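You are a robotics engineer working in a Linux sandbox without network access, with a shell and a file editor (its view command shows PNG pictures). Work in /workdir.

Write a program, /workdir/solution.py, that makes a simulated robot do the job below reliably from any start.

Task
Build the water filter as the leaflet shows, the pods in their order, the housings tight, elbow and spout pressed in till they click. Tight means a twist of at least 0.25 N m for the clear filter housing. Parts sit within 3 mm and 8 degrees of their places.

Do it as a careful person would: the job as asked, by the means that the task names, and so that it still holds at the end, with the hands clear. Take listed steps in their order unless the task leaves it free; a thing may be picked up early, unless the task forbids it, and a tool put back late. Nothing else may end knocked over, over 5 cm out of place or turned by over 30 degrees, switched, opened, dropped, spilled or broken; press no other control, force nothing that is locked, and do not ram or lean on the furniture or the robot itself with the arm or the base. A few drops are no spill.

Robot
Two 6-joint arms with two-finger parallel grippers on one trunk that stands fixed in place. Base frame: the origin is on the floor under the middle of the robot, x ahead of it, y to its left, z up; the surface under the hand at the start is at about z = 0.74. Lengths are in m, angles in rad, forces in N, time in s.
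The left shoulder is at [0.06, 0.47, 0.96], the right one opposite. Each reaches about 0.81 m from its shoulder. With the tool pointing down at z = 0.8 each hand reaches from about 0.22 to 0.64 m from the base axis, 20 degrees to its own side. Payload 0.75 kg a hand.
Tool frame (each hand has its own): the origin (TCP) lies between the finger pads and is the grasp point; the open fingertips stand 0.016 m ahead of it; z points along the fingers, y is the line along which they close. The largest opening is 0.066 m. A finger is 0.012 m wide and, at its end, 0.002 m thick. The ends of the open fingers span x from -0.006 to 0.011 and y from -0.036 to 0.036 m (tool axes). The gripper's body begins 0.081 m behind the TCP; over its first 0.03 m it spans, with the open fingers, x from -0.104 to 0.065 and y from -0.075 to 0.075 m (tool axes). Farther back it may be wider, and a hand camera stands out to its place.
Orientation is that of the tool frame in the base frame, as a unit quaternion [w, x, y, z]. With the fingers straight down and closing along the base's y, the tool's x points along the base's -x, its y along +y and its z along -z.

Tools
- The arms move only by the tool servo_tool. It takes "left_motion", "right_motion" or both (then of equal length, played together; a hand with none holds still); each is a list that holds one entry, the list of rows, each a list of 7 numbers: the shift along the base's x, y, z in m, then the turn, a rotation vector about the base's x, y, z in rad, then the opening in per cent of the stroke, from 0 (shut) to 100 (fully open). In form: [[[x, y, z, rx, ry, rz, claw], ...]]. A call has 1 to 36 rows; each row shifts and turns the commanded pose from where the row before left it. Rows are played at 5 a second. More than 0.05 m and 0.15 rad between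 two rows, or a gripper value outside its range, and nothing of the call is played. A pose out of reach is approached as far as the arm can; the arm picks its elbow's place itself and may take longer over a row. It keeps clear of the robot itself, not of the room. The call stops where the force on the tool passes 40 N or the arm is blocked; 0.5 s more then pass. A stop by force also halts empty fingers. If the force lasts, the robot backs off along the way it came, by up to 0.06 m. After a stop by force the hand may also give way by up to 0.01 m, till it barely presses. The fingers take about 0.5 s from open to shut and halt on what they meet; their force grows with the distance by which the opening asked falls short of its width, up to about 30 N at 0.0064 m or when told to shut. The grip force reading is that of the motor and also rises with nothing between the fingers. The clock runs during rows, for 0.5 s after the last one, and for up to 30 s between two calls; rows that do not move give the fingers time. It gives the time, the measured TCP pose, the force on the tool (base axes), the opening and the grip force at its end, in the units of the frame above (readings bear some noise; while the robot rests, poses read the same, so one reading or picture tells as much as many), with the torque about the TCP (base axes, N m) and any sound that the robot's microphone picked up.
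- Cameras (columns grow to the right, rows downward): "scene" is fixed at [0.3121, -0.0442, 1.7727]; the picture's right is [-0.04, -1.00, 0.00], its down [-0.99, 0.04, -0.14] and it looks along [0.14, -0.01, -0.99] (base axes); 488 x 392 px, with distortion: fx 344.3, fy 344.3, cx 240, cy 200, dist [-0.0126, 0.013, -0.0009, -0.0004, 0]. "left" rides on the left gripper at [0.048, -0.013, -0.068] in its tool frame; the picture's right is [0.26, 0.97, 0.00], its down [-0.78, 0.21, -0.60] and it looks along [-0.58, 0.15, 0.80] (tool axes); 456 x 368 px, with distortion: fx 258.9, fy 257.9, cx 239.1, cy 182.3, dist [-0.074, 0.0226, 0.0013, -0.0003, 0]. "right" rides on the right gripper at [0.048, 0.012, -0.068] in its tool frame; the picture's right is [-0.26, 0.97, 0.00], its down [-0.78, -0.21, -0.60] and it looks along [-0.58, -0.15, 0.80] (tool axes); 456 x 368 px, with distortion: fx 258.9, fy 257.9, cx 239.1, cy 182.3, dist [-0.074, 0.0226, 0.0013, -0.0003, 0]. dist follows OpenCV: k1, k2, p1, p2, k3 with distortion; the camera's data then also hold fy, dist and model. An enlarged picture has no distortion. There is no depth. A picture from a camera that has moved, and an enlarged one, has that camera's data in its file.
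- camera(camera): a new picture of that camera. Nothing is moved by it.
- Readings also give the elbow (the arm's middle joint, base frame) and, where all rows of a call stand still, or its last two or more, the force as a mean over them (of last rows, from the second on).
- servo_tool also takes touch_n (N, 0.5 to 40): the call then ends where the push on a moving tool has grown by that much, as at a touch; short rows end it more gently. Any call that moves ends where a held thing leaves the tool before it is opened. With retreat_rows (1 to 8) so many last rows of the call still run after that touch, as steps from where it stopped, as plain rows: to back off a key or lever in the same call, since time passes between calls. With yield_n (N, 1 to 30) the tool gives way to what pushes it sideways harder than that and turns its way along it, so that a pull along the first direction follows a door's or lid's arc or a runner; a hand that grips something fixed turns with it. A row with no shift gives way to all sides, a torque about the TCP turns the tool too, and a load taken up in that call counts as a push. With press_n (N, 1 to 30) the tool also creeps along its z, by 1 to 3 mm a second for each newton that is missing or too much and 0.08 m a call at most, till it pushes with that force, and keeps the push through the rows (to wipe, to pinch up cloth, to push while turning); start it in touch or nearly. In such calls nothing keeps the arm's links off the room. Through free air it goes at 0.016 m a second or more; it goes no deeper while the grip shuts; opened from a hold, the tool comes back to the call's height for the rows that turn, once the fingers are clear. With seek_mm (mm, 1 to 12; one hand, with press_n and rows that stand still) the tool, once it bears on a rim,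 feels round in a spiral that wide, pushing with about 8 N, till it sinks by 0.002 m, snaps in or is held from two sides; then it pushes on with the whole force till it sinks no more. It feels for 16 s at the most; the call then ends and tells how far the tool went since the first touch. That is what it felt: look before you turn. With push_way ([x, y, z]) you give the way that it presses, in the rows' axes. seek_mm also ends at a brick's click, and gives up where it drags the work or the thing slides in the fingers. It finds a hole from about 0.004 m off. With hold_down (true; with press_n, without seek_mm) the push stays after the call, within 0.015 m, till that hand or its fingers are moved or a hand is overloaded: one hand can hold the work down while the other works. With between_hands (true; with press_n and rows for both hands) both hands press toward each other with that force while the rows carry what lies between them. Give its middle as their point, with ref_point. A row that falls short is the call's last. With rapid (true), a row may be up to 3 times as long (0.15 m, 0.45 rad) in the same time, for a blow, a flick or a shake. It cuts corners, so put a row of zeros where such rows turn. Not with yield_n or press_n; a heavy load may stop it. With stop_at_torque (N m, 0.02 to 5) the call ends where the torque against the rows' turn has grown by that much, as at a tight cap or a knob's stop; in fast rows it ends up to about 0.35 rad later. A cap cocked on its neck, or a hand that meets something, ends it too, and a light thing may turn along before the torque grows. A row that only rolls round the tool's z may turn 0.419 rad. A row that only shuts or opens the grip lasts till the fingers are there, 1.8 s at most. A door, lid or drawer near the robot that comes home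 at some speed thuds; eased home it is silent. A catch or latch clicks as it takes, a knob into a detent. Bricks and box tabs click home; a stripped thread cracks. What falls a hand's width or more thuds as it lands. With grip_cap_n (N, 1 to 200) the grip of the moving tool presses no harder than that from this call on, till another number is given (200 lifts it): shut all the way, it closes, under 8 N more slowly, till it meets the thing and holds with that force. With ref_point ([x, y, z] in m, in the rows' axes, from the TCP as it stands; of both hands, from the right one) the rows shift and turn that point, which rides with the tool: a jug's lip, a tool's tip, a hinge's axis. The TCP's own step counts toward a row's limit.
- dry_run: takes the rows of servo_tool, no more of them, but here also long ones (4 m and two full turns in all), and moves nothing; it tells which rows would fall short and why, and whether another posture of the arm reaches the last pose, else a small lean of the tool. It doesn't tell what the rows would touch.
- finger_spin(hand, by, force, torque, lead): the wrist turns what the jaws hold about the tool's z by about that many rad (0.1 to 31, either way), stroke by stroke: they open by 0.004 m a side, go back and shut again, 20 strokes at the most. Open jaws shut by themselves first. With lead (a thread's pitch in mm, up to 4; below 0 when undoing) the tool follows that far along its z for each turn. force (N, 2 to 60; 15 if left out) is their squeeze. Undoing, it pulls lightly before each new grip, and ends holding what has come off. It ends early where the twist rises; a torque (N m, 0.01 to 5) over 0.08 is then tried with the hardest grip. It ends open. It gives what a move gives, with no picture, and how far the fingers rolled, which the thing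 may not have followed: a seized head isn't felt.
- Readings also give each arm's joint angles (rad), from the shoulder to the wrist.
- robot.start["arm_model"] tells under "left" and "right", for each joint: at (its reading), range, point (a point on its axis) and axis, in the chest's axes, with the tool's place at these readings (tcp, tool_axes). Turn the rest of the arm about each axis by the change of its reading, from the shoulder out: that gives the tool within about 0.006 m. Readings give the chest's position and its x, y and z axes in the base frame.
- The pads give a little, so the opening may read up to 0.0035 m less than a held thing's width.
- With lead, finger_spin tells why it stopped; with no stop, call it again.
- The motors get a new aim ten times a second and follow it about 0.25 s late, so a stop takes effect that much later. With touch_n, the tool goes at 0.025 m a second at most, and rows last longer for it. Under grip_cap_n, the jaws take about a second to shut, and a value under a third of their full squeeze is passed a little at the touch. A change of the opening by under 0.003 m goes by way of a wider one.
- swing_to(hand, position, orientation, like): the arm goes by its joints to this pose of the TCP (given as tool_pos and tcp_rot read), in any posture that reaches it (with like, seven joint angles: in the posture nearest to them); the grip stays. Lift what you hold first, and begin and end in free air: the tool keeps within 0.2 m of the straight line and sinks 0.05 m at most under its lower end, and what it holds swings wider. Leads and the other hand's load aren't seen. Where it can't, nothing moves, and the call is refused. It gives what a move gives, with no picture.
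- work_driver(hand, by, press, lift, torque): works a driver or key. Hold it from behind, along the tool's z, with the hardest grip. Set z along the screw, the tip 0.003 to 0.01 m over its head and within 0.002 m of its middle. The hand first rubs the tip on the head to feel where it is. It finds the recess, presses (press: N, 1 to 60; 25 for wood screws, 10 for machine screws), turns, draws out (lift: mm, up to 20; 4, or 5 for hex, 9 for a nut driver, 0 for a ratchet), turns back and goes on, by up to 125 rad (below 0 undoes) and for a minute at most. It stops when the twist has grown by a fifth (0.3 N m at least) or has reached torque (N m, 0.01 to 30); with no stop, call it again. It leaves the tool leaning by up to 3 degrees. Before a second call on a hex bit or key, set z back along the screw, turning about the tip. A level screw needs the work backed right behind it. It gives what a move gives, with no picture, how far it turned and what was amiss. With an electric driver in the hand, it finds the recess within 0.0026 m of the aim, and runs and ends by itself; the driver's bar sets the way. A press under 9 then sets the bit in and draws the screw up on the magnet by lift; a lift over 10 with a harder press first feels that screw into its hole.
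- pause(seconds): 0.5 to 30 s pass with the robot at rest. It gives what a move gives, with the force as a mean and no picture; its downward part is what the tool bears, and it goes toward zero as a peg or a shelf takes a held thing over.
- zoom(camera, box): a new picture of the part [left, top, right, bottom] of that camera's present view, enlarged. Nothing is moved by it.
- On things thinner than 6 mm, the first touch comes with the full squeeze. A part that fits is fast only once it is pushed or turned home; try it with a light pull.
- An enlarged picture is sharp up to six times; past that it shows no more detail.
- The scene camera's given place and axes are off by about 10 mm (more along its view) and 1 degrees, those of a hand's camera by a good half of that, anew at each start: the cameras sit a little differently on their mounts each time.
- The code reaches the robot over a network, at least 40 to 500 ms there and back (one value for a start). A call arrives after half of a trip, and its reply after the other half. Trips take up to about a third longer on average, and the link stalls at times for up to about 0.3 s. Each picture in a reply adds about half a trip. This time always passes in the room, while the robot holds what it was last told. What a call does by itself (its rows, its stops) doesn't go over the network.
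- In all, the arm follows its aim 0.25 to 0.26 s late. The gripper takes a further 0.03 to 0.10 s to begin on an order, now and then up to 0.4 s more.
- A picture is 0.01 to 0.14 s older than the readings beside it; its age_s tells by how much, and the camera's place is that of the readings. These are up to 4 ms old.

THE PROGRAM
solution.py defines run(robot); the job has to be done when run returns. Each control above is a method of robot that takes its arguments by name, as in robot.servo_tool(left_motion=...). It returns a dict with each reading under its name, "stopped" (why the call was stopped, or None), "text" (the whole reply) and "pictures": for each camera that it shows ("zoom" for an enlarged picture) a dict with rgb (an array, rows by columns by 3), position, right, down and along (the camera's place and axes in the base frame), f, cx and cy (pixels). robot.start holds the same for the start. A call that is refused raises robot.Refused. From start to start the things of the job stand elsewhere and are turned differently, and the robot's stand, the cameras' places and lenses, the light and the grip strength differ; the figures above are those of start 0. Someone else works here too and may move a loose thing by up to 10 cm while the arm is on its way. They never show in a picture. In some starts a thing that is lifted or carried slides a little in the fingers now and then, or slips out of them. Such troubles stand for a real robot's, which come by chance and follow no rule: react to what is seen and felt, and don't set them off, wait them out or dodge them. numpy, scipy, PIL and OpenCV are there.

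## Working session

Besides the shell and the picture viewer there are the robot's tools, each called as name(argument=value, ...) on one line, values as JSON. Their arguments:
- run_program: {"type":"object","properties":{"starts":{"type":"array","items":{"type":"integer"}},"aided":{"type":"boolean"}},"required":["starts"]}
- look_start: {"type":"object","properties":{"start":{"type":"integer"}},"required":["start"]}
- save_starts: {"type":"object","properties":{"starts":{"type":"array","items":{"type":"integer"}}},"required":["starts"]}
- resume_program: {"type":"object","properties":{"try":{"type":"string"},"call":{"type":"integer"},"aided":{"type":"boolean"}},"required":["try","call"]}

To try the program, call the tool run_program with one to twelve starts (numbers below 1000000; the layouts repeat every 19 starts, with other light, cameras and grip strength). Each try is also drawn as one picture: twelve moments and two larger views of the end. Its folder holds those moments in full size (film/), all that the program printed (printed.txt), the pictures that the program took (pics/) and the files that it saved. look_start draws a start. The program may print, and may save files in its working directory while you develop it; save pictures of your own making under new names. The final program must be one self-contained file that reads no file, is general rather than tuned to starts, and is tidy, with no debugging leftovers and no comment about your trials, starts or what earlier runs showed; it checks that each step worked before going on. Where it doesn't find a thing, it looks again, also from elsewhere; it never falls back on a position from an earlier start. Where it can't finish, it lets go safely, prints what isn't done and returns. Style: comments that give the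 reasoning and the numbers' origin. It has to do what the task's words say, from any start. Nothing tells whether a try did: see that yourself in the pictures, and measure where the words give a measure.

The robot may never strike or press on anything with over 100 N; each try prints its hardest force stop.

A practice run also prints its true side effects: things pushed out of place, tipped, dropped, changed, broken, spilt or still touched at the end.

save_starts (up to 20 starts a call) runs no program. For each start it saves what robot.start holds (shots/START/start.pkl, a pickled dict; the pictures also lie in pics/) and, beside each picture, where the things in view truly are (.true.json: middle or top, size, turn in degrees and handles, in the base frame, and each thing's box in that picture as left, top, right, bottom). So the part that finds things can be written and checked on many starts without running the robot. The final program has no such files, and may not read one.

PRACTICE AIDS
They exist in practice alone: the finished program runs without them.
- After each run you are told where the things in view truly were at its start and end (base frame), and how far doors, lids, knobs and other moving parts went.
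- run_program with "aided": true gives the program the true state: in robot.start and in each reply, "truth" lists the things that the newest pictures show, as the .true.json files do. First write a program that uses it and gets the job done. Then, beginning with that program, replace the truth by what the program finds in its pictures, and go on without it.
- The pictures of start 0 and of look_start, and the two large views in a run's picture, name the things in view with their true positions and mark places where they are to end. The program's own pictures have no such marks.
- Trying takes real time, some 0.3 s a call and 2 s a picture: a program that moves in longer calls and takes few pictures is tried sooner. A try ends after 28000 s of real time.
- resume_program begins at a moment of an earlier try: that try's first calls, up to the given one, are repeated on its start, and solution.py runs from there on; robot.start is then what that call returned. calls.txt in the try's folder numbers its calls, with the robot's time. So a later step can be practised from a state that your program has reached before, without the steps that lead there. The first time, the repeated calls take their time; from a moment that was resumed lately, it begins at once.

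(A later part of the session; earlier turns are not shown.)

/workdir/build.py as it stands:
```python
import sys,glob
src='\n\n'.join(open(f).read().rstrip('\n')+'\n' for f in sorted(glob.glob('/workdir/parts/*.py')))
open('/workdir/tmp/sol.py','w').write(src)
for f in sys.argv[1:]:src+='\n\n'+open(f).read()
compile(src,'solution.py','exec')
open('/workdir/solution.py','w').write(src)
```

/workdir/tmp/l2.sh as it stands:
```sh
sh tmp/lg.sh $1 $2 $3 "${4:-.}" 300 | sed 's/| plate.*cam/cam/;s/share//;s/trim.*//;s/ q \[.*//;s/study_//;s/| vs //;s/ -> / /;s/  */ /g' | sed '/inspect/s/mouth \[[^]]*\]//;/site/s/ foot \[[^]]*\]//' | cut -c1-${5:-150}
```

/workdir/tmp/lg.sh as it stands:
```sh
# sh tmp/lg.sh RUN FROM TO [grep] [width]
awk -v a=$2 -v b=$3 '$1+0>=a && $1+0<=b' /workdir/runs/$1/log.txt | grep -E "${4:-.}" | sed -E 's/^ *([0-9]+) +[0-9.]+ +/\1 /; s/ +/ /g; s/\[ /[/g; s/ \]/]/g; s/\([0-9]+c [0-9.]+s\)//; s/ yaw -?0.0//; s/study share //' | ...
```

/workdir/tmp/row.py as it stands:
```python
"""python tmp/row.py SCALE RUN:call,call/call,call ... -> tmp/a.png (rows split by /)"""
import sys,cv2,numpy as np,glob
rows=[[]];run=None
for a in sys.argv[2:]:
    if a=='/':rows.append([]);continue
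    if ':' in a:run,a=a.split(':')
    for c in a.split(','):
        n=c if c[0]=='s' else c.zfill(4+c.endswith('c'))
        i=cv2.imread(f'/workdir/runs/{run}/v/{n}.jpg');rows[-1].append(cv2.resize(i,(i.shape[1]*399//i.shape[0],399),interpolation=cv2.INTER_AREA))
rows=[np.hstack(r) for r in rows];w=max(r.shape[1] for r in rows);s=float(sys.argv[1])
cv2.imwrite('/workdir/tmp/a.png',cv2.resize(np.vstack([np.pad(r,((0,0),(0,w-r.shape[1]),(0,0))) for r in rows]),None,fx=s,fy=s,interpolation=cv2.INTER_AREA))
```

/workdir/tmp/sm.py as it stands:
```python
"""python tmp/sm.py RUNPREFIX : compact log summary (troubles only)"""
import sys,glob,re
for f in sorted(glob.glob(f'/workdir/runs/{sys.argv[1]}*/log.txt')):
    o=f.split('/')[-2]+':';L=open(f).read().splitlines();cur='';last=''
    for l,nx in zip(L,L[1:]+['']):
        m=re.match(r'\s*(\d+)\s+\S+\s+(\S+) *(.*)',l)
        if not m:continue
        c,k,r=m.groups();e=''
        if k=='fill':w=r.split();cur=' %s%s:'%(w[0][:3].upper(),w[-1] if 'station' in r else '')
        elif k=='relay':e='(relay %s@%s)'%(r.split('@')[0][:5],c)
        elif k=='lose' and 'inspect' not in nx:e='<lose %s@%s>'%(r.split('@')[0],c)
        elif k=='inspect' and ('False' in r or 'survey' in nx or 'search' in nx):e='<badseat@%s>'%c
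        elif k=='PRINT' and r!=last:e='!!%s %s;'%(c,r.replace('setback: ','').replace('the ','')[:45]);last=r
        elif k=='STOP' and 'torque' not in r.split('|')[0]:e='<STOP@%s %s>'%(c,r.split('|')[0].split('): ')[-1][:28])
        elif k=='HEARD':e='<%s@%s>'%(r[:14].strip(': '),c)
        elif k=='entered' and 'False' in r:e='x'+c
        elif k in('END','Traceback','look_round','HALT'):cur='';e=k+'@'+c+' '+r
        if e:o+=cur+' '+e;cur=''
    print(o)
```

run_program(starts=[49,50,52,54,55,56,57,58,60,70])

```text
start 49: the program ran to its end; ended at 2313 s after 1115 calls; force stops 0; side effects: none; picture: runs/031_start49/film.png
truly, at the start (base frame, m): red sealing ring middle [0.34, 0.17, 0.762], turned -90.0 degrees; steel core tube middle [0.48, -0.265, 0.809], turned -90.0 degrees; blue end cap middle [0.656, -0.097, 0.748], turned -52.0 degrees; red sealing ring middle [0.34, 0.08, 0.762], turned -90.0 degrees; steel core tube middle [0.533, -0.265, 0.809], turned -90.0 degrees; blue end cap middle [0.331, -0.098, 0.76], turned -116.0 degrees; red sealing ring middle [0.34, -0.01, 0.762], turned -90.0 degrees; steel core tube middle [0.586, -0.265, 0.809], turned -90.0 degrees; blue end cap middle [0.272, -0.12, 0.754], turned -12.0 degrees; white cartridge middle [0.429, -0.258, 0.792], turned -64.0 degrees; black cartridge middle [0.41, 0.105, 0.792], turned 102.0 degrees; orange mineral pod middle [0.381, -0.187, 0.762], turned 9.0 degrees; green mineral pod middle [0.439, -0.03, 0.762], turned -15.0 degrees; yellow mineral pod middle [0.305, -0.34, 0.762], turned -164.0 degrees; purple mineral pod middle [0.399, -0.102, 0.762], turned -21.0 degrees; clear filter housing middle [0.615, 0.275, 0.808], turned -170.0 degrees
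truly, at the end (base frame, m): red sealing ring middle [0.548, 0.06, 0.784], turned -127.0 degrees; blue end cap middle [0.548, 0.059, 0.884], turned -34.0 degrees; red sealing ring middle [0.548, -0.031, 0.784], turned -77.0 degrees; blue end cap middle [0.547, -0.031, 0.884], turned -179.0 degrees; red sealing ring middle [0.548, -0.121, 0.784], turned -81.0 degrees; blue end cap middle [0.547, -0.121, 0.883], turned -138.0 degrees; white cartridge middle [0.548, 0.058, 0.836], turned 33.0 degrees; black cartridge middle [0.547, -0.031, 0.836], turned 91.0 degrees; orange mineral pod middle [0.549, -0.12, 0.806], turned -45.0 degrees; green mineral pod middle [0.547, -0.12, 0.826], turned -38.0 degrees; yellow mineral pod middle [0.547, -0.12, 0.846], turned 142.0 degrees; purple mineral pod middle [0.547, -0.121, 0.865], turned -3.0 degrees; clear filter housing middle [0.548, 0.059, 0.843], turned 147.0 degrees; clear filter housing middle [0.548, -0.121, 0.843], turned -112.0 degrees; clear filter housing middle [0.548, -0.031, 0.843], turned -118.0 degrees; green inlet elbow middle [0.54, 0.121, 0.784], turned -90.0 degrees

start 50: the program ran to its end; ended at 1721 s after 1063 calls; force stops 0; side effects: none; picture: runs/031_start50/film.png
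truly, at the start (base frame, m): red sealing ring middle [0.34, 0.12, 0.762], turned -90.0 degrees; steel core tube middle [0.48, -0.315, 0.809], turned -90.0 degrees; blue end cap middle [0.477, 0.227, 0.76], turned -126.0 degrees; red sealing ring middle [0.34, 0.03, 0.762], turned -90.0 degrees; steel core tube middle [0.533, -0.315, 0.809], turned -90.0 degrees; blue end cap middle [0.275, -0.018, 0.754], turned 83.0 degrees; red sealing ring middle [0.34, -0.06, 0.762], turned -90.0 degrees; steel core tube middle [0.586, -0.315, 0.809], turned -90.0 degrees; blue end cap middle [0.272, -0.138, 0.748], turned -60.0 degrees; white cartridge middle [0.696, -0.391, 0.759], turned -88.0 degrees; black cartridge middle [0.426, 0.035, 0.792], turned -6.0 degrees; orange mineral pod middle [0.282, -0.374, 0.759], turned 102.0 degrees; green mineral pod middle [0.439, 0.102, 0.762], turned -86.0 degrees; yellow mineral pod middle [0.402, -0.312, 0.762], turned 146.0 degrees; purple mineral pod middle [0.367, -0.192, 0.762], turned 89.0 degrees; clear filter housing middle [0.709, 0.2, 0.768], turned -83.0 degrees
truly, at the end (base frame, m): red sealing ring middle [0.549, 0.01, 0.784], turned -159.0 degrees; blue end cap middle [0.548, 0.01, 0.884], turned 173.0 degrees; red sealing ring middle [0.549, -0.079, 0.784], turned -70.0 degrees; blue end cap middle [0.548, -0.08, 0.884], turned -61.0 degrees; red sealing ring middle [0.549, -0.169, 0.784], turned -83.0 degrees; blue end cap middle [0.549, -0.169, 0.883], turned 152.0 degrees; white cartridge middle [0.548, 0.01, 0.836], turned 55.0 degrees; black cartridge middle [0.548, -0.08, 0.836], turned -28.0 degrees; orange mineral pod middle [0.548, -0.17, 0.806], turned -42.0 degrees; green mineral pod middle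 [0.548, -0.169, 0.826], turned -132.0 degrees; yellow mineral pod middle [0.548, -0.169, 0.846], turned -149.0 degrees; purple mineral pod middle [0.549, -0.169, 0.865], turned 124.0 degrees; clear filter housing middle [0.548, 0.01, 0.843], turned -158.0 degrees; clear filter housing middle [0.548, -0.17, 0.843], turned 100.0 degrees; clear filter housing middle [0.548, -0.08, 0.843], turned -163.0 degrees; green inlet elbow middle [0.54, 0.072, 0.784], turned -90.0 degrees

start 52: the program ran to its end; ended at 1007 s after 615 calls; force stops 0; side effects: none; picture: runs/031_start52/film.png
truly, at the start (base frame, m): red sealing ring middle [0.39, 0.17, 0.762], turned -90.0 degrees; steel core tube middle [0.53, -0.265, 0.809], turned -90.0 degrees; blue end cap middle [0.324, 0.121, 0.754], turned -90.0 degrees; red sealing ring middle [0.39, 0.08, 0.762], turned -90.0 degrees; steel core tube middle [0.583, -0.265, 0.809], turned -90.0 degrees; blue end cap middle [0.581, 0.242, 0.76], turned -160.0 degrees; red sealing ring middle [0.39, -0.01, 0.762], turned -90.0 degrees; steel core tube middle [0.636, -0.265, 0.809], turned -90.0 degrees; blue end cap middle [0.333, 0.253, 0.757], turned -6.0 degrees; white cartridge middle [0.586, 0.182, 0.792], turned 88.0 degrees; black cartridge middle [0.417, -0.25, 0.792], turned -21.0 degrees; orange mineral pod middle [0.349, -0.26, 0.762], turned 175.0 degrees; green mineral pod middle [0.362, -0.096, 0.762], turned -149.0 degrees; yellow mineral pod middle [0.379, -0.184, 0.762], turned -54.0 degrees; purple mineral pod middle [0.498, -0.013, 0.762], turned -17.0 degrees; clear filter housing middle [0.489, 0.179, 0.808], turned -178.0 degrees
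truly, at the end (base frame, m): red sealing ring middle [0.598, 0.06, 0.784], turned -137.0 degrees; steel core tube middle [0.598, 0.06, 0.833], turned 7.0 degrees; blue end cap middle [0.324, 0.121, 0.754], turned -90.0 degrees; red sealing ring middle [0.598, -0.031, 0.784], turned -66.0 degrees; steel core tube middle [0.599, -0.029, 0.834], turned -39.0 degrees; blue end cap middle [0.581, 0.242, 0.76], turned -160.0 degrees; red sealing ring middle [0.599, -0.12, 0.784], turned -88.0 degrees; steel core tube middle [0.598, -0.12, 0.833], turned -29.0 degrees; blue end cap middle [0.488, 0.025, 0.76], turned 63.0 degrees; white cartridge middle [0.598, 0.06, 0.836], turned 146.0 degrees; black cartridge middle [0.599, -0.029, 0.836], turned -108.0 degrees; orange mineral pod middle [0.598, -0.119, 0.806], turned 99.0 degrees; green mineral pod middle [0.598, -0.119, 0.826], turned 148.0 degrees; yellow mineral pod middle [0.598, -0.119, 0.846], turned -113.0 degrees; purple mineral pod middle [0.599, -0.12, 0.865], turned -34.0 degrees; clear filter housing middle [0.489, 0.179, 0.808], turned -178.0 degrees
not done: cap at station 1, cap at station 2, cap at station 3, housing at station 2, housing at station 1, housing at station 3, elbow, spout

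start 54: the program ran to its end; ended at 2594 s after 1320 calls; force stops 0; side effects: none; picture: runs/031_start54/film.png
truly, at the start (base frame, m): red sealing ring middle [0.34, 0.17, 0.762], turned -90.0 degrees; steel core tube middle [0.48, -0.265, 0.809], turned -90.0 degrees; blue end cap middle [0.281, -0.146, 0.756], turned 38.0 degrees; red sealing ring middle [0.34, 0.08, 0.762], turned -90.0 degrees; steel core tube middle [0.533, -0.265, 0.809], turned -90.0 degrees; blue end cap middle [0.271, 0.101, 0.748], turned -32.0 degrees; red sealing ring middle [0.34, -0.01, 0.762], turned -90.0 degrees; steel core tube middle [0.586, -0.265, 0.809], turned -90.0 degrees; blue end cap middle [0.426, 0.153, 0.76], turned -122.0 degrees; white cartridge middle [0.352, -0.239, 0.792], turned -150.0 degrees; black cartridge middle [0.647, -0.265, 0.78], turned 7.0 degrees; orange mineral pod middle [0.647, -0.124, 0.75], turned 96.0 degrees; green mineral pod middle [0.277, -0.249, 0.757], turned 31.0 degrees; yellow mineral pod middle [0.351, -0.101, 0.762], turned 177.0 degrees; purple mineral pod middle [0.276, 0.007, 0.757], turned 79.0 degrees; clear filter housing middle [0.471, 0.226, 0.808], turned 18.0 degrees
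truly, at the end (base frame, m): red sealing ring middle [0.549, 0.06, 0.784], turned -140.0 degrees; blue end cap middle [0.549, -0.031, 0.884], turned -128.0 degrees; red sealing ring middle [0.549, -0.03, 0.784], turned -90.0 degrees; blue end cap middle [0.55, 0.06, 0.884], turned 108.0 degrees; red sealing ring middle [0.549, -0.12, 0.784], turned -75.0 degrees; blue end cap middle [0.549, -0.119, 0.883], turned -174.0 degrees; white cartridge middle [0.55, 0.059, 0.836], turned -56.0 degrees; black cartridge middle [0.549, -0.031, 0.836], turned 80.0 degrees; orange mineral pod middle [0.549, -0.12, 0.806], turned 111.0 degrees; green mineral pod middle [0.549, -0.12, 0.826], turned -150.0 degrees; yellow mineral pod middle [0.549, -0.119, 0.846], turned -172.0 degrees; purple mineral pod middle [0.549, -0.119, 0.865], turned -85.0 degrees; clear filter housing middle [0.549, -0.03, 0.843], turned 77.0 degrees; clear filter housing middle [0.549, -0.12, 0.843], turned 93.0 degrees; clear filter housing middle [0.549, 0.06, 0.843], turned 29.0 degrees; green inlet elbow middle [0.541, 0.122, 0.784], turned -91.0 degrees

start 55: the program ran to its end; ended at 483 s after 253 calls; force stops 0; side effects: none; picture: runs/031_start55/film.png
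truly, at the start (base frame, m): red sealing ring middle [0.34, 0.07, 0.762], turned -90.0 degrees; steel core tube middle [0.48, -0.365, 0.809], turned -90.0 degrees; blue end cap middle [0.296, -0.21, 0.76], turned 41.0 degrees; red sealing ring middle [0.34, -0.02, 0.762], turned -90.0 degrees; steel core tube middle [0.533, -0.365, 0.809], turned -90.0 degrees; blue end cap middle [0.652, 0.141, 0.748], turned 87.0 degrees; red sealing ring middle [0.34, -0.11, 0.762], turned -90.0 degrees; steel core tube middle [0.586, -0.365, 0.809], turned -90.0 degrees; blue end cap middle [0.645, -0.17, 0.748], turned 27.0 degrees; white cartridge middle [0.667, -0.254, 0.759], turned 87.0 degrees; black cartridge middle [0.674, -0.106, 0.759], turned -94.0 degrees; orange mineral pod middle [0.431, -0.285, 0.762], turned 16.0 degrees; green mineral pod middle [0.38, -0.207, 0.762], turned 179.0 degrees; yellow mineral pod middle [0.281, -0.348, 0.758], turned 165.0 degrees; purple mineral pod middle [0.428, -0.347, 0.762], turned 161.0 degrees; clear filter housing middle [0.429, -0.013, 0.808], turned -131.0 degrees
truly, at the end (base frame, m): red sealing ring middle [0.337, 0.117, 0.756], turned -14.0 degrees; steel core tube middle [0.48, -0.365, 0.809], turned -90.0 degrees; blue end cap middle [0.296, -0.21, 0.76], turned 42.0 degrees; red sealing ring middle [0.34, -0.02, 0.762], turned -90.0 degrees; steel core tube middle [0.533, -0.365, 0.809], turned -90.0 degrees; blue end cap middle [0.348, 0.156, 0.76], turned 99.0 degrees; red sealing ring middle [0.34, -0.11, 0.762], turned -90.0 degrees; steel core tube middle [0.586, -0.365, 0.809], turned -90.0 degrees; blue end cap middle [0.645, -0.17, 0.748], turned 27.0 degrees; white cartridge middle [0.667, -0.254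, 0.759], turned 87.0 degrees; black cartridge middle [0.444, -0.126, 0.792], turned 36.0 degrees; orange mineral pod middle [0.431, -0.285, 0.762], turned 16.0 degrees; green mineral pod middle [0.38, -0.207, 0.762], turned 179.0 degrees; yellow mineral pod middle [0.281, -0.348, 0.758], turned 165.0 degrees; purple mineral pod middle [0.428, -0.347, 0.762], turned 161.0 degrees; clear filter housing middle [0.429, -0.013, 0.808], turned -131.0 degrees
not done: ring at station 1, ring at station 2, ring at station 3, tube at station 1, tube at station 2, tube at station 3, white cartridge at station 1, black cartridge at station 2, orange pod at station 3, green pod at station 3, yellow pod at station 3, purple pod at station 3, cap at station 1, cap at station 2, cap at station 3, housing at station 2, housing at station 1, housing at station 3, elbow, spout

start 56: the program ran to its end; ended at 2131 s after 1096 calls; force stops 0; side effects: none; picture: runs/031_start56/film.png
truly, at the start (base frame, m): red sealing ring middle [0.34, 0.07, 0.762], turned -90.0 degrees; steel core tube middle [0.48, -0.365, 0.809], turned -90.0 degrees; blue end cap middle [0.403, 0.194, 0.76], turned 113.0 degrees; red sealing ring middle [0.34, -0.02, 0.762], turned -90.0 degrees; steel core tube middle [0.533, -0.365, 0.809], turned -90.0 degrees; blue end cap middle [0.267, -0.034, 0.748], turned -160.0 degrees; red sealing ring middle [0.34, -0.11, 0.762], turned -90.0 degrees; steel core tube middle [0.586, -0.365, 0.809], turned -90.0 degrees; blue end cap middle [0.571, 0.101, 0.76], turned 78.0 degrees; white cartridge middle [0.455, -0.254, 0.792], turned -95.0 degrees; black cartridge middle [0.27, -0.393, 0.78], turned 101.0 degrees; orange mineral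 pod middle [0.426, -0.326, 0.762], turned -168.0 degrees; green mineral pod middle [0.419, -0.066, 0.762], turned 125.0 degrees; yellow mineral pod middle [0.364, -0.337, 0.762], turned -86.0 degrees; purple mineral pod middle [0.27, -0.274, 0.755], turned 144.0 degrees; clear filter housing middle [0.659, 0.049, 0.796], turned 179.0 degrees
truly, at the end (base frame, m): red sealing ring middle [0.549, -0.039, 0.784], turned -77.0 degrees; blue end cap middle [0.549, -0.04, 0.884], turned 41.0 degrees; red sealing ring middle [0.55, -0.129, 0.784], turned -91.0 degrees; blue end cap middle [0.549, -0.219, 0.883], turned 38.0 degrees; red sealing ring middle [0.549, -0.219, 0.784], turned -107.0 degrees; blue end cap middle [0.549, -0.129, 0.884], turned 118.0 degrees; white cartridge middle [0.548, -0.039, 0.836], turned -55.0 degrees; black cartridge middle [0.549, -0.129, 0.836], turned 5.0 degrees; orange mineral pod middle [0.548, -0.219, 0.806], turned -115.0 degrees; green mineral pod middle [0.549, -0.219, 0.826], turned 98.0 degrees; yellow mineral pod middle [0.549, -0.219, 0.846], turned -33.0 degrees; purple mineral pod middle [0.548, -0.219, 0.865], turned 1.0 degrees; clear filter housing middle [0.549, -0.13, 0.843], turned 125.0 degrees; clear filter housing middle [0.549, -0.22, 0.843], turned 101.0 degrees; clear filter housing middle [0.549, -0.04, 0.843], turned -140.0 degrees; green inlet elbow middle [0.541, 0.022, 0.784], turned -91.0 degrees

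start 57: the program ran to its end; ended at 2215 s after 1138 calls; force stops 0; side effects: none; picture: runs/031_start57/film.png
truly, at the start (base frame, m): red sealing ring middle [0.34, 0.17, 0.762], turned -90.0 degrees; steel core tube middle [0.48, -0.265, 0.809], turned -90.0 degrees; blue end cap middle [0.408, 0.05, 0.76], turned -2.0 degrees; red sealing ring middle [0.34, 0.08, 0.762], turned -90.0 degrees; steel core tube middle [0.533, -0.265, 0.809], turned -90.0 degrees; blue end cap middle [0.661, -0.091, 0.748], turned 107.0 degrees; red sealing ring middle [0.34, -0.01, 0.762], turned -90.0 degrees; steel core tube middle [0.586, -0.265, 0.809], turned -90.0 degrees; blue end cap middle [0.422, 0.187, 0.76], turned -47.0 degrees; white cartridge middle [0.454, -0.207, 0.792], turned -115.0 degrees; black cartridge middle [0.651, -0.282, 0.78], turned -22.0 degrees; orange mineral pod middle [0.415, -0.039, 0.762], turned -53.0 degrees; green mineral pod middle [0.411, -0.136, 0.762], turned 149.0 degrees; yellow mineral pod middle [0.401, -0.272, 0.762], turned 3.0 degrees; purple mineral pod middle [0.32, -0.266, 0.762], turned -38.0 degrees; clear filter housing middle [0.709, 0.079, 0.796], turned -21.0 degrees
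truly, at the end (base frame, m): red sealing ring middle [0.548, 0.059, 0.784], turned -130.0 degrees; blue end cap middle [0.547, -0.031, 0.884], turned -23.0 degrees; red sealing ring middle [0.548, -0.03, 0.784], turned -65.0 degrees; blue end cap middle [0.546, -0.121, 0.883], turned 54.0 degrees; red sealing ring middle [0.547, -0.121, 0.784], turned -80.0 degrees; blue end cap middle [0.547, 0.059, 0.884], turned -93.0 degrees; white cartridge middle [0.546, 0.059, 0.836], turned -6.0 degrees; black cartridge middle [0.546, -0.031, 0.836], turned 50.0 degrees; orange mineral pod middle [0.546, -0.12, 0.806], turned -38.0 degrees; green mineral pod middle [0.546, -0.121, 0.826], turned 165.0 degrees; yellow mineral pod middle [0.546, -0.12, 0.846], turned 69.0 degrees; purple mineral pod middle [0.546, -0.121, 0.865], turned 13.0 degrees; clear filter housing middle [0.548, -0.031, 0.843], turned 5.0 degrees; clear filter housing middle [0.548, 0.059, 0.843], turned -172.0 degrees; clear filter housing middle [0.547, -0.121, 0.843], turned -69.0 degrees; green inlet elbow middle [0.539, 0.122, 0.784], turned -92.0 degrees

start 58: the program ran to its end; ended at 2167 s after 1111 calls; force stops 0; side effects: none; picture: runs/031_start58/film.png
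truly, at the start (base frame, m): red sealing ring middle [0.34, 0.17, 0.762], turned -90.0 degrees; steel core tube middle [0.48, -0.265, 0.809], turned -90.0 degrees; blue end cap middle [0.631, -0.157, 0.758], turned -14.0 degrees; red sealing ring middle [0.34, 0.08, 0.762], turned -90.0 degrees; steel core tube middle [0.533, -0.265, 0.809], turned -90.0 degrees; blue end cap middle [0.648, 0.119, 0.748], turned -74.0 degrees; red sealing ring middle [0.34, -0.01, 0.762], turned -90.0 degrees; steel core tube middle [0.586, -0.265, 0.809], turned -90.0 degrees; blue end cap middle [0.404, 0.101, 0.76], turned 18.0 degrees; white cartridge middle [0.683, -0.291, 0.78], turned -111.0 degrees; black cartridge middle [0.654, -0.096, 0.78], turned -83.0 degrees; orange mineral pod middle [0.369, -0.245, 0.762], turned -179.0 degrees; green mineral pod middle [0.479, 0.185, 0.762], turned 73.0 degrees; yellow mineral pod middle [0.305, -0.209, 0.762], turned -165.0 degrees; purple mineral pod middle [0.27, -0.099, 0.75], turned -134.0 degrees; clear filter housing middle [0.679, 0.2, 0.796], turned 129.0 degrees
truly, at the end (base frame, m): red sealing ring middle [0.548, 0.061, 0.784], turned -173.0 degrees; blue end cap middle [0.546, -0.119, 0.883], turned 52.0 degrees; red sealing ring middle [0.548, -0.029, 0.784], turned -73.0 degrees; blue end cap middle [0.548, -0.029, 0.884], turned -93.0 degrees; red sealing ring middle [0.548, -0.119, 0.784], turned -90.0 degrees; blue end cap middle [0.547, 0.061, 0.884], turned -13.0 degrees; white cartridge middle [0.548, 0.061, 0.836], turned -45.0 degrees; black cartridge middle [0.547, -0.028, 0.836], turned -93.0 degrees; orange mineral pod middle [0.547, -0.119, 0.806], turned -134.0 degrees; green mineral pod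 middle [0.548, -0.119, 0.826], turned 10.0 degrees; yellow mineral pod middle [0.547, -0.12, 0.846], turned 126.0 degrees; purple mineral pod middle [0.546, -0.119, 0.865], turned 75.0 degrees; clear filter housing middle [0.548, -0.119, 0.843], turned -161.0 degrees; clear filter housing middle [0.548, -0.029, 0.843], turned 109.0 degrees; clear filter housing middle [0.548, 0.061, 0.843], turned -156.0 degrees; green inlet elbow middle [0.54, 0.123, 0.784], turned -90.0 degrees

start 60: the program ran to its end; ended at 1649 s after 1031 calls; force stops 0; side effects: none; picture: runs/031_start60/film.png
truly, at the start (base frame, m): red sealing ring middle [0.34, 0.17, 0.762], turned -90.0 degrees; steel core tube middle [0.48, -0.265, 0.809], turned -90.0 degrees; blue end cap middle [0.332, 0.26, 0.76], turned 129.0 degrees; red sealing ring middle [0.34, 0.08, 0.762], turned -90.0 degrees; steel core tube middle [0.533, -0.265, 0.809], turned -90.0 degrees; blue end cap middle [0.585, 0.196, 0.76], turned -10.0 degrees; red sealing ring middle [0.34, -0.01, 0.762], turned -90.0 degrees; steel core tube middle [0.586, -0.265, 0.809], turned -90.0 degrees; blue end cap middle [0.268, -0.039, 0.748], turned 31.0 degrees; white cartridge middle [0.401, -0.272, 0.792], turned -18.0 degrees; black cartridge middle [0.661, -0.102, 0.78], turned 137.0 degrees; orange mineral pod middle [0.355, -0.078, 0.762], turned -158.0 degrees; green mineral pod middle [0.46, -0.161, 0.762], turned -116.0 degrees; yellow mineral pod middle [0.279, -0.304, 0.757], turned -107.0 degrees; purple mineral pod middle [0.456, -0.037, 0.762], turned -95.0 degrees; clear filter housing middle [0.533, 0.285, 0.808], turned -103.0 degrees
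truly, at the end (base frame, m): red sealing ring middle [0.548, 0.059, 0.784], turned -124.0 degrees; blue end cap middle [0.547, 0.059, 0.884], turned 64.0 degrees; red sealing ring middle [0.549, -0.03, 0.784], turned -67.0 degrees; blue end cap middle [0.547, -0.031, 0.884], turned -83.0 degrees; red sealing ring middle [0.547, -0.12, 0.784], turned -34.0 degrees; blue end cap middle [0.546, -0.12, 0.883], turned -109.0 degrees; white cartridge middle [0.547, 0.059, 0.836], turned 109.0 degrees; black cartridge middle [0.547, -0.03, 0.836], turned 131.0 degrees; orange mineral pod middle [0.547, -0.12, 0.806], turned 157.0 degrees; green mineral pod middle [0.546, -0.12, 0.826], turned -99.0 degrees; yellow mineral pod middle [0.546, -0.121, 0.846], turned 129.0 degrees; purple mineral pod middle [0.546, -0.121, 0.865], turned -113.0 degrees; clear filter housing middle [0.548, 0.059, 0.843], turned -160.0 degrees; clear filter housing middle [0.548, -0.121, 0.843], turned 163.0 degrees; clear filter housing middle [0.548, -0.031, 0.843], turned 158.0 degrees; green inlet elbow middle [0.54, 0.121, 0.784], turned -90.0 degrees

start 70: the program ran to its end; ended at 1931 s after 1218 calls; force stops 0; side effects: none; picture: runs/031_start70/film.png
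truly, at the start (base frame, m): red sealing ring middle [0.34, 0.17, 0.762], turned -90.0 degrees; steel core tube middle [0.48, -0.265, 0.809], turned -90.0 degrees; blue end cap middle [0.637, -0.132, 0.755], turned 74.0 degrees; red sealing ring middle [0.34, 0.08, 0.762], turned -90.0 degrees; steel core tube middle [0.533, -0.265, 0.809], turned -90.0 degrees; blue end cap middle [0.267, 0.069, 0.748], turned -70.0 degrees; red sealing ring middle [0.34, -0.01, 0.762], turned -90.0 degrees; steel core tube middle [0.586, -0.265, 0.809], turned -90.0 degrees; blue end cap middle [0.351, -0.296, 0.76], turned 22.0 degrees; white cartridge middle [0.691, -0.289, 0.759], turned 83.0 degrees; black cartridge middle [0.678, -0.059, 0.78], turned 155.0 degrees; orange mineral pod middle [0.275, -0.195, 0.756], turned 3.0 degrees; green mineral pod middle [0.27, -0.028, 0.755], turned -84.0 degrees; yellow mineral pod middle [0.418, -0.271, 0.762], turned 49.0 degrees; purple mineral pod middle [0.36, -0.132, 0.762], turned 47.0 degrees; clear filter housing middle [0.606, 0.271, 0.808], turned -89.0 degrees
truly, at the end (base frame, m): red sealing ring middle [0.548, 0.059, 0.784], turned -156.0 degrees; blue end cap middle [0.547, -0.031, 0.884], turned 23.0 degrees; red sealing ring middle [0.547, -0.031, 0.784], turned -93.0 degrees; blue end cap middle [0.547, 0.059, 0.884], turned 68.0 degrees; red sealing ring middle [0.548, -0.12, 0.784], turned -94.0 degrees; blue end cap middle [0.547, -0.121, 0.883], turned 81.0 degrees; white cartridge middle [0.547, 0.059, 0.836], turned -106.0 degrees; black cartridge middle [0.547, -0.031, 0.836], turned 107.0 degrees; orange mineral pod middle [0.547, -0.121, 0.806], turned -164.0 degrees; green mineral pod middle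 [0.547, -0.12, 0.826], turned 105.0 degrees; yellow mineral pod middle [0.547, -0.121, 0.846], turned 113.0 degrees; purple mineral pod middle [0.547, -0.121, 0.865], turned 68.0 degrees; clear filter housing middle [0.548, 0.059, 0.843], turned -112.0 degrees; clear filter housing middle [0.548, -0.031, 0.843], turned -166.0 degrees; clear filter housing middle [0.548, -0.121, 0.843], turned 153.0 degrees; green inlet elbow middle [0.539, 0.121, 0.784], turned -89.0 degrees
```

```bash
cd /workdir; python build.py; python tmp/sm.py 031; sh tmp/l2.sh 031_start55 140 260 "plan|study|PRINT|sees|set_down|search|entered|grip|hook|inspect|STOP|advance" 200
```

```text
031_start49: (relay cap@64) <lose cap@84> HOU3: (relay housi@854) <lose housing@870> ELB: (relay elbow@970) <lose elbow@991> <snap@1049> SPO: <snap@1108> END@1115 20 seats; real 6134s cpu 306s
031_start50: HOU1: (relay housi@711) <lose housing@727> ELB: (relay elbow@927) <lose elbow@944> <snap@1002> SPO: <snap@1055> END@1063 20 seats; real 5459s cpu 302s
031_start52: TUB1: <badseat@202> CAP1: !!545 fingers did not get cap; CAP1: !!606 cap cannot be put there as it is held; !!606 not done: cap at station 1, cap at station 2,; <lose cap@614> END@615 12 seats; real 2133s cpu 172s
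031_start54: (relay orang@72) <lose orange pod@88> CAP1: <badseat@648> CAP2: <badseat@692> CAP3: <badseat@736> look_round@748  HOU3: (relay housi@991) <STOP@1000 the held thing left the tool> <thud stopped@1000> !!1000 left arm stopped: stopped in row 10 (left han; <lose housing@1000> HOU3: <badseat@1005> (relay housi@1017) <lose housing@1031> <STOP@1061 the held thing left the tool> !!1061 right arm stopped: stopped in row 9 (right ha; <lose housing@1061> HOU3: <badseat@1066> ELB: (relay elbow@1170) <lose elbow@1190> <snap@1253> SPO: <snap@1312> END@1320 20 seats; real 7328s cpu 608s
031_start55: (relay black@65) <lose black cartridge@84> (relay housi@97) <lose housing@117> (relay cap@130) <lose cap@149> RIN1: !!178 fingers did not get ring; RIN1: <lose ring@185> RIN1: <lose ring@232> !!250 not done: ring at station 1, ring at station ; END@253 0 seats; real 1138s cpu 196s
031_start56: HOU2: (relay housi@603) <lose housing@619> HOU3: (relay housi@834) <lose housing@853> ELB: (relay elbow@955) <lose elbow@972> <snap@1027> SPO: <snap@1088> END@1096 20 seats; real 5838s cpu 293s
031_start57: (relay cap@64) <lose cap@79> HOU2: (relay housi@617) <lose housing@633> (relay housi@650) <lose housing@667> ELB: (relay elbow@998) <lose elbow@1016> <snap@1077> SPO: <snap@1131> END@1138 20 seats; real 6440s cpu 337s
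031_start58: GRE3: (relay green@405) <lose green pod@419> HOU2: x670 HOU3: (relay housi@857) <lose housing@872> ELB: (relay elbow@977) <lose elbow@994> <snap@1050> SPO: <snap@1103> END@1111 20 seats; real 5958s cpu 345s
031_start60: RIN2: <lose cap@99> ELB: (relay elbow@892) <lose elbow@911> <snap@968> SPO: <snap@1023> END@1031 20 seats; real 5405s cpu 279s
031_start70: (relay housi@65) <lose housing@80> HOU3: !!896 base plate is not where it was; <lose housing@905> HOU3: <badseat@909> <lose housing@961> HOU3: <badseat@965> ELB: (relay elbow@1074) <lose elbow@1094> <snap@1154> SPO: <snap@1210> END@1218 20 seats; real 5958s cpu 340s
141 load True [0.54] | cap d[0. 5.1 2.4] r0.8 tilt 0.9 
142 set_down L 
143 load True [0.57] | cap d[-0.6 -0. 0.2] r0.0 tilt 0.2 
148 grip w 37.6 
162 search ['cap@[357. 183. 760.] t0']
167 plan right c3.3 [ring@[347. 109. 762.] t0 c1.3 hd27 tl25 q[1.2 0.9 1.1 -0.4 0.8 1.]] [ring@[560. -6. 789.] t0 c2.0 hd60 tl25 q[0.7 1. 0.9 0.3 0.8 -0.4]] True 
172 sees True [0.81] | ring d[1.2 -7.2 0.6] r0.0 tilt 0.0 
175 sees True [0.81] | ring d[1.3 -7.4 0.5] r0.0 tilt 0.0 
176 advance off [0.5 -1.1 0.4] 0.1deg F [-3.7 -8.2 2.6] 
177 grip w 4.2 
178 grip w 66.1 
178 PRINT setback: the fingers did not get the ring
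179 grip w 66.1 
193 search ['ring@[354. 142. 762.] t5']
193 plan right c4.4 [ring@[354. 142. 762.] t5 c2.4 hd66 tl25 q[1.1 1. 1. 0.1 0.7 -0.1]] [ring@[560. -6. 789.] t0 c2.0 hd70 tl30 q[0.6 0.9 1. 0.4 0.8 -0.7]] True 
197 sees True [0.85] | ring d[1.6 -8.6 -2.7] r0.7 tilt 5.2 
201 sees True [0.82] | ring d[2. -8.3 -2.7] r0.6 tilt 5.0 
202 advance off [-0.3 -0.3 -0.3] 0.2deg F [-3.8 -8.2 3.2] 
203 grip w 0.0 
204 grip w 65.7 
204 PRINT setback: the fingers did not get the ring
205 grip w 65.7 
211 plan right c9.0 [ring@[356. 136. 760.] t5 c7.0 hd58 tl20 q[1.1 1. 0.9 -0. 0.8 0.1]] [ring@[560. -6. 789.] t0 c2.0 hd60 tl25 q[0.7 1. 0.9 0.3 0.8 -0.4]] True 
216 sees True [0.69] | ring d[-16.1 4.3 -1.5] r4.8 tilt 0.8 
219 sees True [0.55] | ring d[-14.9 4.1 -5.8] r2.8 tilt 3.8 
222 sees True [0.75] | ring d[-16.3 4.2 -2.8] r6.8 tilt 2.0 
223 advance off [-0.4 -2.3 -0.7] 0.5deg F [-4.8 -6.5 2.1] 
224 grip w 0.0 
225 grip w 66.1 
225 PRINT setback: the fingers did not get the ring
226 grip w 66.1 
240 search ['ring@[320. 164. 759.] t4']
240 plan right c4.5 [ring@[320. 164. 759.] t4 c2.5 hd80 tl29 q[1.1 1. 1. 0.2 0.6 -0.4]] [ring@[560. -6. 789.] t0 c2.0 hd60 tl25 q[0.7 1. 0.9 0.3 0.8 -0.4]] True 
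245 sees True [0.75] | ring d[2.9 -9.1 -3.5] r1.0 tilt 4.0 
247 sees True [0.78] | ring d[2.5 -9.6 -3.4] r0.7 tilt 3.6 
248 advance off [-1.7 -0.9 -0.2] 0.3deg F [-3.1 -10. 1.4] 
249 grip w 2.7 
250 grip w 66.1 
250 PRINT setback: the fingers did not get the ring
250 PRINT not done: ring at station 1, ring at station 2, ring at station 3, tube at station 1, tube at station 2, tube at station 3, white cartridge at station 1, black cartridge at station 2, orange
251 grip w 66.1 
```

```bash
cd /workdir && grep -H "calibrate ->" runs/031*/log.txt | sed 's/runs.031_start//;s/.log.txt//;s/  */ /g' | cut -c1-150; sh tmp/l2.sh 031_start55 0 140 "plan|study|PRINT|sees|set_down|search|entered|grip|hook|inspect|STOP|advance" 130; python tmp/row.py 0.8 031_start55:0175,0201,0247; ls runs/031_start55/ runs/031_start55/v | head -80 | tr '\n' ' '; ls runs/031_start55/pics | head -70 | tr '\n' ' '
```

```text
49: 26 48.0 calibrate -> 0.29 [12.4 1.1 -1.5] [ -5.2 2.1 -4.6 30. -25.1 -48.4] (0c 6.4s)
49: 46 91.5 calibrate -> 0.31 [28.9 -0.4 0.2] [ 13.5 4.5 -1. -4.7 13.2 -31.5] (0c 7.3s)
50: 27 36.7 calibrate -> 0.33 [-22.1 -15.5 -0.2] [ 23.9 2.3 -6.9 -30.4 -1.8 51.3] (0c 6.4s)
50: 47 72.8 calibrate -> 0.38 [ 2.4 -23.3 -0.3] [25.5 3.9 -4.2 0.1 19.2 55.5] (0c 5.9s)
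52: 27 43.1 calibrate -> 0.30 [ -2.8 -16.9 3. ] [ 4.3 -1.1 -0.3 -29.3 16.9 -61.6] (0c 6.1s)
52: 47 81.5 calibrate -> 0.54 [ -8.5 -22. -1.3] [-10.5 4.2 -2.8 36.5 -15.9 -5. ] (0c 7.3s)
54: 26 44.1 calibrate -> 0.30 [-4.5 -2.2 2.4] [-4.4 -1.3 4.8 5.8 3.3 28. ] (0c 6.1s)
54: 46 85.4 calibrate -> 0.33 [-5. -3.7 -2. ] [ 25.6 3.3 -2. -64.7 2.7 11.1] (0c 5.7s)
55: 27 39.6 calibrate -> 0.46 [ 5.3 38.5 2.4] [ 4.7 2.5 2.9 -19. -24.7 -37.3] (0c 6.3s)
55: 47 77.4 calibrate -> 0.40 [14.5 34.1 -5. ] [ 17.5 4.4 -3.4 -50. 26.9 -55.8] (0c 6.0s)
56: 28 47.2 calibrate -> 0.23 [-20.5 0.9 2. ] [ 0.1 2.2 1.9 -23.3 -34.5 21.9] (0c 6.4s)
56: 49 94.4 calibrate -> 0.45 [-27.9 -0.1 -1.8] [ -0. -0.3 -0.1 -17.4 -33.3 53.8] (0c 7.0s)
57: 26 44.2 calibrate -> 0.29 [1.3 0.4 1.5] [-6.5 1.9 2.6 -0.8 11.9 13.2] (0c 6.4s)
57: 46 85.2 calibrate -> 0.33 [-9.3 -5.7 1.1] [ 6.8 2. -1.3 -8.3 -32.2 5.3] (0c 6.9s)
58: 26 44.8 calibrate -> 0.25 [ 7.9 18. 3.9] [ -4.4 3.2 3.2 -40.9 16.9 11.2] (0c 6.5s)
58: 46 86.2 calibrate -> 0.33 [-16.3 10.9 -1.5] [-23.1 2. -9.1 44.5 -24.8 33.5] (0c 7.1s)
60: 26 35.2 calibrate -> 0.21 [-7. -8.2 1.5] [ 3.2 3.7 0.9 -5.1 24.3 -13.5] (0c 6.4s)
60: 46 69.4 calibrate -> 0.27 [-14.6 -13.5 0.6] [ -3.6 1.4 -0.6 36.7 -34.5 8. ] (0c 6.0s)
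70: 27 36.7 calibrate -> 0.30 [-42.4 -6.3 2.8] [ 32.8 -1.9 1. -78.9 6.1 -46.5] (0c 6.2s)
70: 47 71.6 calibrate -> 0.29 [-30.8 -12.3 0.4] [ 31.1 6.6 1. -49.1 2.2 46.9] (0c 6.9s)
60 search ['orange pod@[440. -257. 762.] t0', 'green pod@[388. -177. 762.] t0', 'yellow pod@[285. -320. 760.] t5', 'purple pod@[43
65 plan right c27.4 [black cartridge@[688. -74. 759.] t90 c9.0 hd8 tl41 q[0.6 1.1 0.8 -0.5 0.6 1.2]] [black cartridge@[448. -95. 7
70 sees True [0.61] | black cartridge d[-7.9 0. -0.2] r0.3 tilt 90.0 
72 sees True [0.64] | black cartridge d[-7.1 -0.3 -0.1] r0.3 tilt 90.1 
73 advance off [0.1 -1.2 -1.3] 0.4deg F [-7.2 -6.4 3.8] 
74 grip w 38.0 
76 load True [0.57] | black cartridge d[-1. -1.5 0.4] r0.8 tilt 89.1 
78 set_down R 
79 load True [0.72] | black cartridge d[-0.1 -0.1 0.2] r0.2 tilt 0.5 
83 grip w 57.0 
97 search ['black cartridge@[453. -96. 792.] t0']
97 plan left c15.9 [housing@[561. 188. 809.] t0 c0.0 hd-33 tl25 q[-0.6 0.7 1.3 0. 0.7 0.]] [housing@[449. 125. 809.] t0 c7.8 hd-50
102 sees True [0.63] | housing d[-4.8 -0.9 3.6] r0.1 tilt 0.1 
106 sees True [0.64] | housing d[-5. -0.5 3.6] r0.1 tilt 0.1 
107 advance off [-0.2 1.7 0.6] 0.2deg F [-7.1 5.5 0.9] 
108 grip w 55.5 
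110 load True [0.59] | housing d[0.7 -1.1 2.5] r2.3 tilt 1.6 
111 set_down L 
112 load True [0.62] | housing d[-0.3 0.1 0.3] r0.4 tilt 0.4 
116 grip w 66.1 
130 search ['housing@[451. 125. 809.] t0']
130 plan left c20.8 [cap@[668. 182. 748.] t0 c1.2 hd-19 tl35 q[-0.5 1.1 0.9 0.2 0.6 -0.3]] [cap@[349. 185. 760.] t0 c10.2 hd10 tl3
135 sees True [0.74] | cap d[-8.6 -1.1 1.3] r0.1 tilt 0.1 
137 sees True [0.7] | cap d[-8.1 -1.7 1.] r0.2 tilt 0.2 
138 advance off [0.3 1.5 -0.5] 0.3deg F [-10.9 5.7 2.3] 
139 grip w 18.6 
runs/031_start55/: calls.txt ck_0061.pkl ck_0163.pkl film film.png log.txt pics printed.txt solution.py v  runs/031_start55/v: 0070.jpg 0070.pkl 0072.jpg 0072.pkl 0076.jpg 0076.pkl 0079.jpg 0079.pkl 0102.jpg 0102.pkl 0106.jpg 0106.pkl 0110.jpg 0110.pkl 0112.jpg 0112.pkl 0135.jpg 0135.pkl 0137.jpg 0137.pkl 0141.jpg 0141.pkl 0143.jpg 0143.pkl 0172.jpg 0172.pkl 0175.jpg 0175.pkl 0197.jpg 0197.pkl 0201.jpg 0201.pkl 0216.jpg 0216.pkl 0219.jpg 0219.pkl 0222.jpg 0222.pkl 0245.jpg 0245.pkl 0247.jpg 0247.pkl s0060.jpg s0065.jpg s0097.jpg s0130.jpg s0162.jpg s0167.jpg s0193.jpg s0211.jpg s0240.jpg search0060.pkl search0097.pkl search0130.pkl search0162.pkl search0193.pkl search0240.pkl 000_left.json 000_left.png 000_right.json 000_right.png 000_scene.json 000_scene.png 004_scene.json 004_scene.png 005_zoom.json 005_zoom.png 006_zoom.json 006_zoom.png 007_zoom.json 007_zoom.png 008_zoom.json 008_zoom.png 011_left.json 011_left.png 013_left.json 013_left.png 016_left.json 016_left.png 018_left.json 018_left.png 021_left.json 021_left.png 023_left.json 023_left.png 026_left.json 026_left.png 028_left.json 028_left.png 031_left.json 031_left.png 033_left.json 033_left.png 036_right.json 036_right.png 038_right.json 038_right.png 041_right.json 041_right.png 043_right.json 043_right.png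 046_right.json 046_right.png 048_right.json 048_right.png 051_right.json 051_right.png 054_right.json 054_right.png 056_right.json 056_right.png 059_right.json 059_right.png 062_zoom.json 062_zoom.png 063_zoom.json 063_zoom.png 064_zoom.json 064_zoom.png 065_zoom.json 065_zoom.png 066_zoom.json 066_zoom.png 067_zoom.json 067_zoom.png 068_zoom.json 068_zoom.png 
```

View /workdir/tmp/a.png

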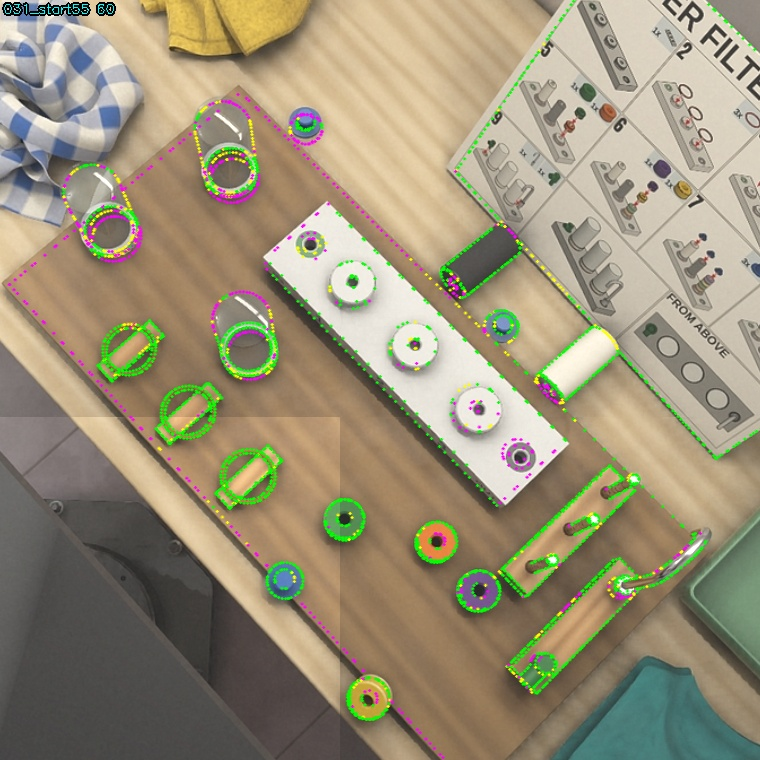

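```bash
cd /workdir; cat tmp/stock.py; cat runs/031_start55/pics/004_scene.json | head -c 900; echo; cat runs/031_start55/pics/005_zoom.json | head -c 900; cp runs/031_start55/v/s0060.jpg tmp/x.jpg; python -c "
import cv2;cv2.imwrite('tmp/a.png',cv2.imread('tmp/x.jpg'))"
```

```text
"""replays take_stock from a run's first pictures: python tmp/stock.py RUN..."""
exec(open('/workdir/tmp/dl.py').read())
import json
def pic(f):
    p=json.load(open(f[:-4]+'.json'));p['rgb']=cv2.imread(f)[...,::-1].copy();return p
for run in sys.argv[1:]:
    run,_,skip=run.partition(':')
    fs=[f for f in sorted(glob.glob(f'runs/{run}/pics/0[0-9][0-9]_*.png')) if '000_' not in f][int(skip or 0):]
    it=iter(fs)
    class R:
        start={'pictures':{c:pic(f'runs/{run}/pics/000_{c}.png') for c in('scene','left','right')}}
        def camera(s,camera):return {'pictures':{camera:pic(next(it))}}
        def zoom(s,**k):return {'pictures':{'zoom':pic(next(it))}}
    W=World(R(),[]);out=[]
    _l=World.locate
    def loc(s,shape,*a):
        global fit,sweep
        f0,s0=fit,sweep;sh=[];sc={}
        def sw(*a):
            r=s0(*a);sc.update({T.tobytes():x for x,T in r});return r
        def f(fr,th,*a,**k):
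            c=sc[th[0].T.tobytes()];r=f0(fr,th,*a,**k);sh.append((round(float(r[0]+c),2),th[0].T[:2,3]));return r
        fit,sweep=f,sw
        try:return _l(s,shape,*a)
        finally:
            fit,sweep=f0,s0;b=max(sh,key=lambda x:x[0]);o=max([x[0] for x in sh if norm(x[1]-b[1])>.015 and (shape.name!='bar' or abs(x[1][0]-b[1][0])>.01)],default=0)
            out.append('%d/%d'%(100*b[0],100*o))
    World.locate=loc
    try:W.take_stock()
    except Setback as e:out.append(str(e))
    World.locate=_l
    print(run[3:],*out,*[((t.T-W.plate.T)[:2,3]*1e3).round().astype(int) for t in W.fixtures[1:3]],flush=True)
{"position": [0.2712, -0.257, 1.7645], "right": [0.7304, -0.683, 0.0], "down": [-0.6672, -0.7136, -0.2135], "along": [0.1458, 0.1559, -0.9769], "f": 414.9, "cx": 240.0, "cy": 200.0, "fy": 414.9, "dist": [-0.0126, 0.013, -0.0009, -0.0004, 0], "model": "radial", "age_s": 0.117}
{"position": [0.2712, -0.257, 1.7645], "right": [0.7304, -0.683, 0.0], "down": [-0.6672, -0.7136, -0.2135], "along": [0.1458, 0.1559, -0.9769], "f": 887.1, "cx": 373.4, "cy": 406.4, "age_s": 0.083}
```

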